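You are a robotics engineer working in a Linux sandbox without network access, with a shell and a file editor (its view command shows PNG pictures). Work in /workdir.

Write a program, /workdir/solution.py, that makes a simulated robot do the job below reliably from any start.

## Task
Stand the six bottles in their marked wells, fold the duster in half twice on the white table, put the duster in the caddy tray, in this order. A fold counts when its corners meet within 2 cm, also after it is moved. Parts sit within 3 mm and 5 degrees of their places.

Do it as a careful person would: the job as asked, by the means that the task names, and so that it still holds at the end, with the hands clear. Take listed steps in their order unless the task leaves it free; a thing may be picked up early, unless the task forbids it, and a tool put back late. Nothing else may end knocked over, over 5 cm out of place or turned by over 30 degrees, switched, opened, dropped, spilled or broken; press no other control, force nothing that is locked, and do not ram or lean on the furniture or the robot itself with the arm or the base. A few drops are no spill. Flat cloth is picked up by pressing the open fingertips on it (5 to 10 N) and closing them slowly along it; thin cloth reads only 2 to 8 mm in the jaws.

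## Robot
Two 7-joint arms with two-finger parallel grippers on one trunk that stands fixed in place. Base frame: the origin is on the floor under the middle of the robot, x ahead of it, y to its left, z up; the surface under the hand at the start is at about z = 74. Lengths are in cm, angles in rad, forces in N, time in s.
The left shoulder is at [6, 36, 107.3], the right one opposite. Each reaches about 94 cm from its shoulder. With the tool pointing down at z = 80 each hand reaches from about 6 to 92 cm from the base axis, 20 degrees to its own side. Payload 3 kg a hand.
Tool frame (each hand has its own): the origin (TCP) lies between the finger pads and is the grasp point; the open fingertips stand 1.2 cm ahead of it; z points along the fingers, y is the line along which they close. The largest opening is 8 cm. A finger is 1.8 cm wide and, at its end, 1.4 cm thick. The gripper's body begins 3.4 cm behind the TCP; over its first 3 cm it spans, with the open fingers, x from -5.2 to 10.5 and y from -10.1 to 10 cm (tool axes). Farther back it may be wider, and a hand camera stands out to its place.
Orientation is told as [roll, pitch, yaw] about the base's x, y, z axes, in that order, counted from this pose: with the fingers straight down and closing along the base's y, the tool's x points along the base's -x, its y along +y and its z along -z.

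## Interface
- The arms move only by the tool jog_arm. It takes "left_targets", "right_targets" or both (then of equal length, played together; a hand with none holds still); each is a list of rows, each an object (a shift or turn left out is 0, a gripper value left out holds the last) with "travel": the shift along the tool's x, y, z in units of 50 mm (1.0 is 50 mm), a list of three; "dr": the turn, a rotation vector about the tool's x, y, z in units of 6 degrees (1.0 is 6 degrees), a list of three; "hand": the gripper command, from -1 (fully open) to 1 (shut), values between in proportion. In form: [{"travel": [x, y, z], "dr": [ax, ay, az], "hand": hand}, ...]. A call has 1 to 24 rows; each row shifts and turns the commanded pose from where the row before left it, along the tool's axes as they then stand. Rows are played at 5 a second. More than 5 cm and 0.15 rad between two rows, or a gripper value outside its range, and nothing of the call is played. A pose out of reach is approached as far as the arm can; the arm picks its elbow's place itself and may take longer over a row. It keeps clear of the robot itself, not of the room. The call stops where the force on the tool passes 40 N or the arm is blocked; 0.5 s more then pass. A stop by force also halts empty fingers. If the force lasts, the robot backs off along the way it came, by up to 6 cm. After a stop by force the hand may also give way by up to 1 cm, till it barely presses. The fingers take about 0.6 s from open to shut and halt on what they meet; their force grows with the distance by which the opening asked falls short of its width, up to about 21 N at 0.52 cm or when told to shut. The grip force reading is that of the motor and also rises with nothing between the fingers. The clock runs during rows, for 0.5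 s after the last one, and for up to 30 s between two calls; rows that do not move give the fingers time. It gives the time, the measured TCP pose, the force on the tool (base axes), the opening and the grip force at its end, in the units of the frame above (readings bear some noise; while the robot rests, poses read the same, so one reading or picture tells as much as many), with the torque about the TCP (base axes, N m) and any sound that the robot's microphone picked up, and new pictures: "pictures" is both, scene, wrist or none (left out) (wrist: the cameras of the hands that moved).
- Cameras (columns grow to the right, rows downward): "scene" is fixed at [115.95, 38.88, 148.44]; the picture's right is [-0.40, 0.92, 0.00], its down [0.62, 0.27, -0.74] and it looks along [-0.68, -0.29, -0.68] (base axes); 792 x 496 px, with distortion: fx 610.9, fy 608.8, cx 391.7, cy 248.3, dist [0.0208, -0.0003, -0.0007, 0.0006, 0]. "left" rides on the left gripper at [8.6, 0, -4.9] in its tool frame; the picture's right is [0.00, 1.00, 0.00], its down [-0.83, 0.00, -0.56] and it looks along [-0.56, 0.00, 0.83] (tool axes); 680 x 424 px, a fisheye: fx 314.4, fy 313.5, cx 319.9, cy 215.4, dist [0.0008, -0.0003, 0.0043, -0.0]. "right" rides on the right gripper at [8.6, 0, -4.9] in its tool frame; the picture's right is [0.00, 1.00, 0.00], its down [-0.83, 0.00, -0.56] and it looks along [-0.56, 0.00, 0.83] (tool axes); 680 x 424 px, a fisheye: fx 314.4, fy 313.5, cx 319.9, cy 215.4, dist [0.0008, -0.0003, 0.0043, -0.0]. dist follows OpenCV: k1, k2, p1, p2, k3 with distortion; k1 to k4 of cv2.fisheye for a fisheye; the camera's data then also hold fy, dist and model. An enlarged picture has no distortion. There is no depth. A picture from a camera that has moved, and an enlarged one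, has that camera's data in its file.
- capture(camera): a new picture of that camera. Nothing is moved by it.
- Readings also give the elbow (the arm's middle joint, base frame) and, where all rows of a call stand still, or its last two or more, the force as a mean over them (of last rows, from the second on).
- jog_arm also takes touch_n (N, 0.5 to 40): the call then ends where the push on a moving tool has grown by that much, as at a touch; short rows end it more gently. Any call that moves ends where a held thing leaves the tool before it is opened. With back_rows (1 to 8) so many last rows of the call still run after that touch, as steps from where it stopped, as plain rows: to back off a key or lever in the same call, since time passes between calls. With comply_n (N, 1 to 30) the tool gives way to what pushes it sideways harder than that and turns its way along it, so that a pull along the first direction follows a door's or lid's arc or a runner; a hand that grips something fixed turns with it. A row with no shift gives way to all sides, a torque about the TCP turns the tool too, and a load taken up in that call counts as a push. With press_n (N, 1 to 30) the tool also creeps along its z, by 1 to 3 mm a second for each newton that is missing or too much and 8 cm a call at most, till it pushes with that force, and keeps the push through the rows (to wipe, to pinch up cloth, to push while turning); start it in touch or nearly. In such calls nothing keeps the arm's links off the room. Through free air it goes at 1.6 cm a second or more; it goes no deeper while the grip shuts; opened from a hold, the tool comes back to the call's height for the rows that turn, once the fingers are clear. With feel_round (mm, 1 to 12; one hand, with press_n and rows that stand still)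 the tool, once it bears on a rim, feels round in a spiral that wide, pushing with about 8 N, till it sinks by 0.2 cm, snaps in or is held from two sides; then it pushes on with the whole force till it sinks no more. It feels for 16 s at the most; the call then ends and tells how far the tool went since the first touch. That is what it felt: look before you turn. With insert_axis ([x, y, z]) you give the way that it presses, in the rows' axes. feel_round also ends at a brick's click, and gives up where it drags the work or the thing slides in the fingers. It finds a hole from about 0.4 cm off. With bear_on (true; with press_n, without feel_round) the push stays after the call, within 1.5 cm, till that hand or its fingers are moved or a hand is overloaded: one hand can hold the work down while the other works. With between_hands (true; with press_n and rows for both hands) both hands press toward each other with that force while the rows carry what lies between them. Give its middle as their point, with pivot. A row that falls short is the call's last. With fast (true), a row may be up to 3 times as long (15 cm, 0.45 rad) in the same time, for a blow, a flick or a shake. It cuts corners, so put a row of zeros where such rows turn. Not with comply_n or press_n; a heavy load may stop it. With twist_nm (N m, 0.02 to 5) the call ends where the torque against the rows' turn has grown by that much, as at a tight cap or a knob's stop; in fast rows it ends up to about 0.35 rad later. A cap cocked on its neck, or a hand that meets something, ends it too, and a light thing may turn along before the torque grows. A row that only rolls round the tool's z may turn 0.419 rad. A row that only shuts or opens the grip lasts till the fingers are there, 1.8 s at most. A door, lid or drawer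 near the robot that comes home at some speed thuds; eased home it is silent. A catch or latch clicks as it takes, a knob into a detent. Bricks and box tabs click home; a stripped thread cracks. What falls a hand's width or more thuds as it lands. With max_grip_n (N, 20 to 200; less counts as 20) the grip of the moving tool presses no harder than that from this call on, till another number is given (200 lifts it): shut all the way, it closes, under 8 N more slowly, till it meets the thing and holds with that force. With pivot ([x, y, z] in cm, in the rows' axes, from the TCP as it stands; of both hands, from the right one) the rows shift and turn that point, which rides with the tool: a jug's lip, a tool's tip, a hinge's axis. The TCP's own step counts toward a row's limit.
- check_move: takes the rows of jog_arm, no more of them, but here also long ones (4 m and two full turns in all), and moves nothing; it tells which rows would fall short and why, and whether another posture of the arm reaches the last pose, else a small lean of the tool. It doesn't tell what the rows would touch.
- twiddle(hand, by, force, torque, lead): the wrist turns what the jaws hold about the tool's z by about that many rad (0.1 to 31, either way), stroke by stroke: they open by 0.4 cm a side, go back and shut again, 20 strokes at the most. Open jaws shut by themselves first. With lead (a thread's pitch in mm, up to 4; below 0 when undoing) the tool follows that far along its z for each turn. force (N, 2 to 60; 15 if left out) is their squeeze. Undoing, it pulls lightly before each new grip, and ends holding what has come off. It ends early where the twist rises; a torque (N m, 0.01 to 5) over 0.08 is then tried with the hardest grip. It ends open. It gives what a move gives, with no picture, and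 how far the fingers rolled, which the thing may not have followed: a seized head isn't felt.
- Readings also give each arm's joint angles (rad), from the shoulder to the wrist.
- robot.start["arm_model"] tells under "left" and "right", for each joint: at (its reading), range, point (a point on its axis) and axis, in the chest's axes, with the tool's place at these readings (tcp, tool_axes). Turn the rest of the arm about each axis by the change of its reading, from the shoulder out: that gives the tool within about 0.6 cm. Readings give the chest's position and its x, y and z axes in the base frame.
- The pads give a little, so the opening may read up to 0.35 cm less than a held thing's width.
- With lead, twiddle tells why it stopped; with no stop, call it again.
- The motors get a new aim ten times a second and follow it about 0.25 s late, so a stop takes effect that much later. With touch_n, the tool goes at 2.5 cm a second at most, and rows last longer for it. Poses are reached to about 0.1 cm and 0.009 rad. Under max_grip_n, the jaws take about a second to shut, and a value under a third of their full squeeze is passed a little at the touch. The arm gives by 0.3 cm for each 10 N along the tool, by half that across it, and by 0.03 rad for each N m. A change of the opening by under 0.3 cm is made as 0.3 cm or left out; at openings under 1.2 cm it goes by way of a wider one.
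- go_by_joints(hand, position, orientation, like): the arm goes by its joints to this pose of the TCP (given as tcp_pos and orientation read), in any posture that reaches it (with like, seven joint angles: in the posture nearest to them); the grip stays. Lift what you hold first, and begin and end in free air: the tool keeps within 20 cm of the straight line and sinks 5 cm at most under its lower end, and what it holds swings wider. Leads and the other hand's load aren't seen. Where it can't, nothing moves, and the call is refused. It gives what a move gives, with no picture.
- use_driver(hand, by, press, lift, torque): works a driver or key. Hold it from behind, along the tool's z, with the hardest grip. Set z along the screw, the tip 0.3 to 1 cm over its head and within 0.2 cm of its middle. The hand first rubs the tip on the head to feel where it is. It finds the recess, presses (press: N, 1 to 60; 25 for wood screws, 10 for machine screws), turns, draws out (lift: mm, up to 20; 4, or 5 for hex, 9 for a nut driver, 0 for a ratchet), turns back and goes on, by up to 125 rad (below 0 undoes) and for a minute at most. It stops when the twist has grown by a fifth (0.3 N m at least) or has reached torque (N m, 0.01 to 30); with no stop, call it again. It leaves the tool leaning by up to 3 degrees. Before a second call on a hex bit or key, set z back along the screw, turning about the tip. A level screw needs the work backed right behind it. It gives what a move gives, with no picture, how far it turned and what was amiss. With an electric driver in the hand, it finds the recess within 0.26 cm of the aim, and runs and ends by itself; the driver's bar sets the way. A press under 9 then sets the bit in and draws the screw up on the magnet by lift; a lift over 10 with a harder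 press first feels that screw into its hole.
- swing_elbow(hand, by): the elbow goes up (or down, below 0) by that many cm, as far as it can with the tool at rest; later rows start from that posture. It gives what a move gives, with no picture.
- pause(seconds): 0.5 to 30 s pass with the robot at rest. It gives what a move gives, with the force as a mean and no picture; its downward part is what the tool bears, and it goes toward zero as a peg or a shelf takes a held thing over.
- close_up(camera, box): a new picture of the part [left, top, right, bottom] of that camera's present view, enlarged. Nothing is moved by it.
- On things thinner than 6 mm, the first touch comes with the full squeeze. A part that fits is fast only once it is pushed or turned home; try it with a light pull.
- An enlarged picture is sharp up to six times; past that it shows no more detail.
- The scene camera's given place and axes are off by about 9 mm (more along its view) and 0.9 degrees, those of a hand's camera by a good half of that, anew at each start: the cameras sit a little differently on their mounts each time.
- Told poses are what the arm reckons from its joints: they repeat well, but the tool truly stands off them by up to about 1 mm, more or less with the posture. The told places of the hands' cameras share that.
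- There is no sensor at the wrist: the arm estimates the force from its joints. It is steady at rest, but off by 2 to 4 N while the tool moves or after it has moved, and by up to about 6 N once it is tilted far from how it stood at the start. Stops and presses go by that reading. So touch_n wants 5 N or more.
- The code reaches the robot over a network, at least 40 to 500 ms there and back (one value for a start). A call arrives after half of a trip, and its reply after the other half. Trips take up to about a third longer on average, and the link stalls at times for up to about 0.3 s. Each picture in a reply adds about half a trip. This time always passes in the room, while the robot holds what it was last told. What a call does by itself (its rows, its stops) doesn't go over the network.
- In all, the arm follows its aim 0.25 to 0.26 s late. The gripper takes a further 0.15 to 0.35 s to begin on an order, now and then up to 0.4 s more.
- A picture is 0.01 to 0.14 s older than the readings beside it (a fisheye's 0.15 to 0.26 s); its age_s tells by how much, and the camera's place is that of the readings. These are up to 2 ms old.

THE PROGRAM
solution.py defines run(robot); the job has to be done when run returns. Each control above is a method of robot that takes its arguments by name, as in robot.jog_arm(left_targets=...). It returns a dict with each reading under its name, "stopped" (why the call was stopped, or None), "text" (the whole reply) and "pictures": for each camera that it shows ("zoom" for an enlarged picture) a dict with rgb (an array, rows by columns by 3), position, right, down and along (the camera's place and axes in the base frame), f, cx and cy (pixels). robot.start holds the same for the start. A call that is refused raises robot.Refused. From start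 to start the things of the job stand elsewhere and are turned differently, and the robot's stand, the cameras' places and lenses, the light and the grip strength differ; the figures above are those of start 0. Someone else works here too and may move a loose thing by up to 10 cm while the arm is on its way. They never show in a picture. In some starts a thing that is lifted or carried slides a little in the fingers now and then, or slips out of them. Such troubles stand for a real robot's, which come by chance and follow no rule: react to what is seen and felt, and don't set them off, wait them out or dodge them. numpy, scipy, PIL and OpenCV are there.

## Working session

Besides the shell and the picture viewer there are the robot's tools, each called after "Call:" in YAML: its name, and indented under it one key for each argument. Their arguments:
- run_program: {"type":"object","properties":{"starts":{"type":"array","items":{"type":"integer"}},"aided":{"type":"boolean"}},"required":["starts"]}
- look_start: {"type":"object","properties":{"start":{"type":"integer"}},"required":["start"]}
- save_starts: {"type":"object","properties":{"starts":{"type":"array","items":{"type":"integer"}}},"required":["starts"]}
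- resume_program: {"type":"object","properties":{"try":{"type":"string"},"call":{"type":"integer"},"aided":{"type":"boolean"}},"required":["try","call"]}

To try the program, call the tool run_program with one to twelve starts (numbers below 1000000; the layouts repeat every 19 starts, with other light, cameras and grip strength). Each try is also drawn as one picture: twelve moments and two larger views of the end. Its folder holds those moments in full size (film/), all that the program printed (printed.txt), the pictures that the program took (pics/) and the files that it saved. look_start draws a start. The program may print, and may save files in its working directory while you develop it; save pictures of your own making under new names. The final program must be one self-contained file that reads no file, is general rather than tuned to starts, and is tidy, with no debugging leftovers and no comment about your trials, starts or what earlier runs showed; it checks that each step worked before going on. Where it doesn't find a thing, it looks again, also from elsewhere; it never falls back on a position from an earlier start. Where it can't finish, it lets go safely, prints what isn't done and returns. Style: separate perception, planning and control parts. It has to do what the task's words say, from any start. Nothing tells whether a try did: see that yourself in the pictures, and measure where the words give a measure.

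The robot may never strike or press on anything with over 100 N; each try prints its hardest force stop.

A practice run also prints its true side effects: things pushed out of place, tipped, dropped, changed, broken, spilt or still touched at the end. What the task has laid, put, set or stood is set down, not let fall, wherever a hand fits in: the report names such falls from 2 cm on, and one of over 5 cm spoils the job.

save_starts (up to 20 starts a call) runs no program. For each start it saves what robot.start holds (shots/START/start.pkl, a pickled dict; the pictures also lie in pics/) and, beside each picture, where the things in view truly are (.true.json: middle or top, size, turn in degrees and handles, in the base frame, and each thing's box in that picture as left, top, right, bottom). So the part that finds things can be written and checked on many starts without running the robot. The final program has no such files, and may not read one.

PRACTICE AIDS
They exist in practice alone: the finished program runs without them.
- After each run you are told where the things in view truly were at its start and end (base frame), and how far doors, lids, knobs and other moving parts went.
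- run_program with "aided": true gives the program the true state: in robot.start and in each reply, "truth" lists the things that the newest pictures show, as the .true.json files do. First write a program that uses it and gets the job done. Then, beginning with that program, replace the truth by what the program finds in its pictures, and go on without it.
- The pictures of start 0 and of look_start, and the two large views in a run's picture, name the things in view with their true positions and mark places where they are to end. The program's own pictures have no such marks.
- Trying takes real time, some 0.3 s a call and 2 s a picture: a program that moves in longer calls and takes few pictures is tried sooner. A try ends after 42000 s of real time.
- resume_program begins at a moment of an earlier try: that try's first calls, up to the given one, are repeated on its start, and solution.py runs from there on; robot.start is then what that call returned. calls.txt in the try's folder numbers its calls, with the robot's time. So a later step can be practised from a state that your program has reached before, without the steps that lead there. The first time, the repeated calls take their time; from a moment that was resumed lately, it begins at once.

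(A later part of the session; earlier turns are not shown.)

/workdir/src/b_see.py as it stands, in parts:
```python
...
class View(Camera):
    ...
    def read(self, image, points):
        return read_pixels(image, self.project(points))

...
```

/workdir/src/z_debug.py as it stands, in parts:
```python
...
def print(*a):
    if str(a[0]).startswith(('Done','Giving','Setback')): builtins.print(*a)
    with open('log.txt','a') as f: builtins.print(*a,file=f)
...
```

Call:
resume_program:
  try: "043_start9513"
  call: 180
  aided: true

```text
start 9513: the program ran to its end; ended at 458 s after 50 calls; force stops 0; side effects: none; picture: runs/045_start9513/film.png
truly, at the start (base frame, cm): wood oil bottle middle [58.7, 18.7, 78.3], turned 179.0 degrees; door cleaner bottle middle [92.1, 19.4, 78.3], turned 148.0 degrees; navy paint bottle middle [33.7, 21.6, 77.8], turned -68.0 degrees; grey paint bottle middle [68.8, 22.1, 77.8], turned 62.0 degrees; cherry stain bottle middle [75.9, 22.3, 78.0], turned -144.0 degrees; wood glue bottle middle [40.8, 22.3, 78.3], turned 156.0 degrees; duster middle [71.9, -1.3, 74.1], its own corners [[88.2, 11.6, 74.1], [59.1, 15.0, 74.2], [55.3, -14.4, 74.1], [84.9, -17.9, 74.2]], 100% lying open; white table top [84.0, -6.0, 74.0], turned -180.0 degrees; caddy tray top [39.5, 0.9, 74.6], turned -180.0 degrees; leaflet middle [50.7, -27.3, 87.3], turned -177.0 degrees; care caddy middle [39.5, 3.3, 75.5], turned -180.0 degrees
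truly, at the end (base frame, cm): wood oil bottle middle [49.6, 13.8, 78.9], turned -101.0 degrees; door cleaner bottle middle [45.1, 13.8, 78.9], turned 154.0 degrees; navy paint bottle middle [40.7, 13.9, 78.4], turned -68.0 degrees; grey paint bottle middle [36.7, 13.8, 78.4], turned 62.0 degrees; cherry stain bottle middle [32.7, 13.8, 78.6], turned -144.0 degrees; wood glue bottle middle [28.8, 13.8, 78.9], turned -174.0 degrees; duster middle [39.6, 1.0, 75.0], its own corners [[47.1, 8.1, 74.9], [46.9, 8.0, 75.1], [46.3, 7.7, 74.7], [47.2, 6.9, 74.7]], 26% lying open; white table top [84.0, -6.0, 74.0], turned -180.0 degrees; caddy tray top [39.5, 0.9, 74.6], turned -180.0 degrees; care caddy middle [39.5, 3.3, 75.5], turned -180.0 degrees; leaflet middle [50.7, -27.3, 87.3], turned -177.0 degrees
truly, parts that move: brown mailer right inner wall turns from 90 (shut) to 0 (open) degrees: 0 at the start, 0 to 0 on the way, 0 at the end; brown mailer right wall top turns from 90 (shut) to 0 (open) degrees: 0 at the start, 0 to 0 on the way, 0 at the end; brown mailer right front ear turns from 90 (shut) to 0 (open) degrees: -0 at the start, -0 to -0 on the way, -0 at the end; brown mailer right outer wall turns from 90 (shut) to 0 (open) degrees: -0 at the start, -0 to -0 on the way, -0 at the end; brown mailer right back ear turns from 90 (shut) to 0 (open) degrees: 0 at the start, 0 to 0 on the way, 0 at the end; brown mailer front wall turns from 90 (shut) to 0 (open) degrees: 0 at the start, 0 to 0 on the way, 0 at the end; brown mailer right lid wing turns from 90 (shut) to 0 (open) degrees: 0 at the start, 0 to 0 on the way, 0 at the end
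Done
```

```bash
cd /workdir; head -24 runs/044_start28/log.txt | cut -c1-300; cat runs/045_start9513/log.txt | cut -c1-220; ls runs/044_start28/pics | grep png | head -30 | tr '\n' ' '
```

```text
[363] wells 5 [39.22  3.26  0.   77.02]
[363] survey edge 28.106399449021314 [0.693, -0.36, -0.391, 2.875, 0.122, 0.539, -1.358]
    grey paint [26.56 25.05 75.32] [ 0.76 -0.66  0.  ] err [ 0.06 -0.05  0.02] tilt 90
[363] rescue grey paint (np.float64(2.4), array([25.05, 26.37, 75.94]), -0.71, array([-0.33,  0.28, -0.9 ]), 4.0)
[396] examined grey paint [26.46 25.   75.32] [ 0.74 -0.68  0.  ] err [-0.04 -0.1   0.02] tilt 90
[396] rescue grey paint (np.float64(2.5), array([24.98, 26.35, 75.94]), -0.74, array([-0.32,  0.29, -0.9 ]), 4.0)
[417] inward [ 0. -3.] to 6.1
[419] took grey paint [-5.53  0.   -1.92] [1.3 0.  1.4] 2.5 err [-0.03 -0.09  0.02] tilt 90
[419] inward [ -7.   -12.12] to 20.1
[422]   stop stopped in row 6 (left hand): the held thing left the tool; the commanded pose is now the  [27.37 22.24 88.44] [0.3, -1.7, 2.1] 0.0
[422] SETBACK ('the hand lost what it held',) [(array([27.37, 22.24, 88.44]), [0.541, -0.316, 0.051, 2.929, -0.014, 0.89, 0.014], 0.0), (array([ 48.07, -37.94, 111.96]), [0.068, -0.422, -0.101, 2.379, -0.045, 1.183, -0.007], 8.0)]
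Setback: the hand lost what it held
[427] rest left [ 50.   34.1 106. ] [0.234, -0.309, -0.182, 2.429, -0.066, 1.026, 0.099]
[457] wells 5 [39.19  3.27  0.   77.02]
[457] survey edge 28.056399449021452 [1.014, -0.456, -0.785, 2.878, -0.227, 0.55, -1.11]
[478] wells 5 [39.18  3.24  0.   77.02]
[478] SETBACK ('the grey paint bottle was not found',) [(array([39.21, 22.35, 92.99]), [1.011, -0.456, -0.782, 2.88, -0.225, 0.548, -1.103], 4.0), (array([ 48.06, -37.94, 111.96]), [0.066, -0.422, -0.101, 2.379, -0.044, 1.183, -0.009], 8.0)]
Setback: the grey paint bottle was not found
[484] rest left [ 50.05  33.96 106.01] [0.527, -0.339, -0.456, 2.424, -0.173, 1.037, 0.183]
[514] wells 5 [39.15  3.22  0.   77.02]
[514] survey edge 28.056399449021598 [1.311, -0.67, -1.159, 2.841, -0.695, 0.672, -0.782]
[542] rest left [ 49.99  33.98 105.94] [-0.079, -0.314, 0.119, 2.438, 0.044, 1.011, 0.007]
[546] wells 5 [39.21  3.23  0.   77.02]
[546] SETBACK ('the grey paint bottle was not found',) [(array([39.1 , 22.31, 93.1 ]), [0.438, -0.351, -0.094, 2.876, 0.302, 0.564, -1.473], 4.0), (array([ 48.07, -37.94, 111.97]), [0.066, -0.422, -0.101, 2.379, -0.044, 1.183, -0.009], 8.0)]
[350] cloth [[87.6, 11.5], [58.7, 10.6], [55.6, -14.1], [84.6, -17.5]] [28.91 24.89 29.2  29.15] None None area 837 
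      true [[88.0, 11.6, 74.1], [60.4, 7.9, 74.2], [55.3, -14.4, 74.1], [84.9, -17.9, 74.2]] top 75.7 AB 27.8 CD 29.8 AD 29.7 BC 22.9 AC 41.8 BD 35.6
[360] low look [[87.6, 11.7], [57.4, 9.8], [57.5, -7.7], [84.3, -8.2]]
[369] pinched [(array([73.09,  8.51, 75.49]), 0.21), (array([ 70.8 , -10.91,  75.43]), 0.21)]
[388] rest right [ 48.1  -38.02 111.98] [0.084, -0.424, -0.117, 2.377, -0.054, 1.185, 0.003]
[393] cloth [[71.5, 29.5], [57.2, 30.4], [57.0, 0.2], [71.2, 0.4]] [14.33 30.2  14.2  29.1 ] [64.33 29.88] [64.2   0.53] area 426 
      true [[71.7, 29.6, 74.1], [71.0, 29.8, 74.1], [71.0, 0.2, 74.1], [71.4, 0.3, 74.3]] top 75.4 AB 0.7 CD 0.5 AD 29.3 BC 29.6 AC 29.4 BD 29.5
[396] rest left [ 50.03  33.92 105.93] [0.649, -0.368, -0.569, 2.433, -0.23, 1.031, 0.227]
[403] clamped [64.29 29.8  74.06] 0.27 [3.3, 1.9, 2.1]
[408] lower end [64.2  14.92] [64.2  14.28] [64.32 35.2  88.17] 0.27 
      true [[71.7, 35.6, 87.7], [71.0, 35.8, 87.9], [71.2, 14.8, 74.1], [71.5, 14.9, 74.3]] top 88.6 AB 0.8 CD 0.4 AD 24.7 BC 25.1 AC 24.9 BD 24.9
[410] lower end [64.25 15.72] [64.2  15.92] [64.29 36.16 88.18] 0.27 
      true [[71.7, 36.5, 87.7], [71.0, 36.4, 88.0], [71.2, 15.7, 74.1], [71.5, 15.7, 74.3]] top 88.6 AB 0.8 CD 0.4 AD 24.7 BC 24.9 AC 24.9 BD 24.8
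[419] cloth [[71.6, 30.1], [56.9, 30.0], [57.1, 15.1], [71.6, 15.7]] [14.7  14.9  14.51 14.4 ] [64.15 30.19] [64.2  15.19] area 224 
      true [[71.7, 15.5, 74.4], [71.2, 15.8, 74.6], [71.2, 15.7, 74.1], [71.5, 15.8, 74.2]] top 75.5 AB 0.6 CD 0.3 AD 0.4 BC 0.5 AC 0.6 BD 0.5
[424] wells 6 [39.48  3.39  0.   76.98]
[428] rest left [ 50.08  34.05 105.96] [0.771, -0.394, -0.686, 2.421, -0.278, 1.056, 0.265]
[437] clamped [64.1  29.77 74.16] 0.46 [1.7, 2.3, 2.3]
[458] cloth [[46.8, 8.0], [32.2, 8.2], [32.3, -6.1], [47.5, -6.5]] [14.6  14.3  15.21 14.52] [39.75  8.16] [39.7  -6.54] area 215 
      true [[47.1, 8.1, 74.9], [46.9, 8.0, 75.1], [46.3, 7.7, 74.7], [47.2, 6.9, 74.7]] top 76.6 AB 0.3 CD 1.2 AD 1.2 BC 0.8 AC 0.9 BD 1.2
Done
196_left.png 198_left.png 200_left.png 202_left.png 205_left.png 207_left.png 209_left.png 213_left.png 215_left.png 217_left.png 230_left.png 233_left.png 235_left.png 237_left.png 239_left.png 241_left.png 244_left.png 246_left.png 252_left.png 254_left.png 256_left.png 258_left.png 260_left.png 263_left.png 265_left.png 271_left.png 276_left.png 278_left.png 280_left.png 283_left.png 
```

```bash
cd /workdir; sed -n 8,36p runs/039_start26/log.txt | cut -c1-150; awk 'length>100' src/a_head.py src/b_see.py src/c_plan.py src/d_ctl.py | wc -l; awk 'length>110' src/a_head.py src/b_see.py src/c_plan.py src/d_ctl.py; python - <<'E'
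import ast,re,collections
s=''.join(open('/workdir/src/'+f).read() for f in ('a_head.py','b_see.py','c_plan.py','d_ctl.py'))
t=ast.parse(s)
names=[]
for n in ast.walk(t):
    if isinstance(n,(ast.FunctionDef,ast.ClassDef)): names.append(n.name)
    if isinstance(n,ast.Name) and isinstance(n.ctx,ast.Store): names.append(n.id)
    if isinstance(n,ast.Attribute) and isinstance(n.ctx,ast.Store): names.append(n.attr)
print([n for n in set(names) if len(re.findall(r'\b'+n+r'\b',s))<2])
for f in ast.walk(t):
    if isinstance(f,ast.FunctionDef):
        st={n.id for n in ast.walk(f) if isinstance(n,ast.Name) and isinstance(n.ctx,ast.Store)}|{a.arg for a in f.args.args}
        ld={n.id for n in ast.walk(f) if isinstance(n,ast.Name) and isinstance(n.ctx,ast.Load)}
        if st-ld-{'_','self'}: print(f.name,st-ld-{'_','self'})
E
```

```text
    stain [63.34 16.75 77.97] [0. 0. 1.] err [-0.06  0.05 -0.03] tilt 0
    glue [48.16 19.13 78.22] [0. 0. 1.] err [-0.04  0.03 -0.08] tilt 0
[43] sight glue (array([48.16, 19.21, 79.72]), 'yaw', 0.0, 'z', array([ 0.,  0., -1.])) err [-0.04  0.11 -0.08] tilt 0
[49] took glue [-0.05  0.03 -2.87] [-0.02  0.04  5.73] 2.05 err [ 0.02  0.14 -0.08] tilt 0
[54] held dtop [ 0.   -0.01 -0.01] dfoot [ 0.01 -0.02 -0.01] err [-0.02  0.1  -0.05] tilt 0 2.05
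[63] lowered True [-0.04  0.04 -2.37]
[69] sight navy paint (array([42.81, 16.69, 78.72]), 'yaw', 0.0, 'z', array([ 0.,  0., -1.])) err [ 0.01  0.09 -0.08] tilt 0
[75] took navy paint [-0.06  0.08 -2.72] [-0.03  0.06  4.88] 2.89 err [ 0.05  0.15 -0.08] tilt 0
[80] DROP navy paint [43.88 14.37 74.82] [-0.41  0.25  0.88] 10.5
[80] SETBACK ('dropped 1',) [(array([41.8 , 15.53, 88.68]), [0.757, 0.003, -0.248, 2.951, -0.03, -0.312, 0.485], 5.97), (array([ 48.1 , -37.95, 111.98
Setback: dropped 1
[84] rest left [ 50.04  34.   106.01] [0.199, -0.309, -0.148, 2.429, -0.044, 1.021, 0.073]
[115] wells 1 [39.51 -1.63  0.   76.92]
[115] survey edge 23.12420892857614 [0.981, -0.316, -0.56, 2.831, 0.045, 0.487, -1.175]
    oil [57.19 13.36 78.22] [0. 0. 1.] err [-0.01  0.06 -0.08] tilt 0
    cleaner [69.78 17.03 78.22] [0. 0. 1.] err [-0.02  0.03 -0.08] tilt 0
    grey paint [58.5  18.74 77.72] [0. 0. 1.] err [ 0.1   0.14 -0.08] tilt 0
    stain [63.36 16.76 77.97] [0. 0. 1.] err [-0.04  0.06 -0.03] tilt 0
    navy paint [41.09 15.85 75.37] [-0.86  0.52  0.  ] err [-0.11 -0.05 -0.13] tilt 90
[115] rescue navy paint (np.float64(1.2), array([40.24, 16.37, 75.64]), -0.84, array([ 0.2 , -0.22, -0.96]), 5.1)
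[138] examined navy paint [41.09 15.92 75.37] [-0.86  0.51  0.  ] err [-0.11  0.02 -0.13] tilt 90
[138] rescue navy paint (np.float64(1.2), array([40.23, 16.43, 75.64]), -0.83, array([ 0.2 , -0.22, -0.96]), 5.1)
[152] took navy paint [ 2.72  0.   -0.67] [-4.54  0.    1.58] 2.77 err [-0.23 -0.15 -0.13] tilt 90
[165]   HIT [0.02 0.02 2.07]
[177] rest left [ 50.    34.07 106.04] [-0.059, -0.311, 0.099, 2.433, 0.035, 1.018, 0.016]
[177] set aside [78.   16.62 77.72] [0. 0. 1.]
[195] examined navy paint [77.89 16.83 77.72] [0. 0. 1.] err [-0.01  0.13 -0.08] tilt 0
[195] sight navy paint None err [-0.01  0.13 -0.08] tilt 0
[202] sight navy paint (array([77.89, 16.85, 78.72]), 'yaw', 0.0, 'z', array([-0.15, -0.  , -0.99])) err [-0.01  0.15 -0.08] tilt 0
64
        return self.rim - np.select([self.in_tray(points), covered], [CADDY_HEIGHT - CADDY_FLOOR, 0], CADDY_HEIGHT)
    xs, ys = (middle + np.arange(-span, span, 0.2) for middle, span in zip(caddy.point(0, WELL_ROW), (24, 14)))
        self.along, self.aside, _ = (model["tcp"] - wrist) @ frame(np.array(model["tool_axes"][2]), model["tcp"] - wrist)
        leans += [way for lean in (0.3, 0.45, 0.6, 0.75) for way in ((outward, lean), (outward - math.pi, -lean))]
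            cost = self.cost(pose, opening_for(kind, skew), bottle) + 3 * abs(skew) + abs(tilt) + 1.5 * (not handy)
                     for yaw, cost in ((closing_yaw(hand), has_fallen(bottle) * 9), (QUARTER, 0.5), (-QUARTER, 0.5))]
        poses.append(viewpoint([behind, y, self.table + height], 0.0, max(math.atan2(x - behind, height), 0.2)))
        inward, raised = place.planner(kind).way_inward(self.bottle, self.hand), shifted(self.hand, OFF_TABLE * UP)
        inward, raised = planner.way_inward(goal, self.holding(goal, yaw)), self.holding(goal, yaw, OFF_TABLE + 1)
            place.caddy = caddy = Caddy(*(caddy.point(0, 0) + well - caddy.well(kind))[:2], caddy.yaw, caddy.rim)
            if place.planner(kind).clearance(self.holding(caddy.seated(kind), caddy.yaw), opening_for(kind)) < 0.05:
            raise Setback(f"the {kind.name} bottle " + ("can't be grasped" if kind in place.loose else "was not found"))
                    arms.follow({hand: [shifted(pose, shift)] for hand, pose in lifted.items()}, step=2, within=2)
[]
```

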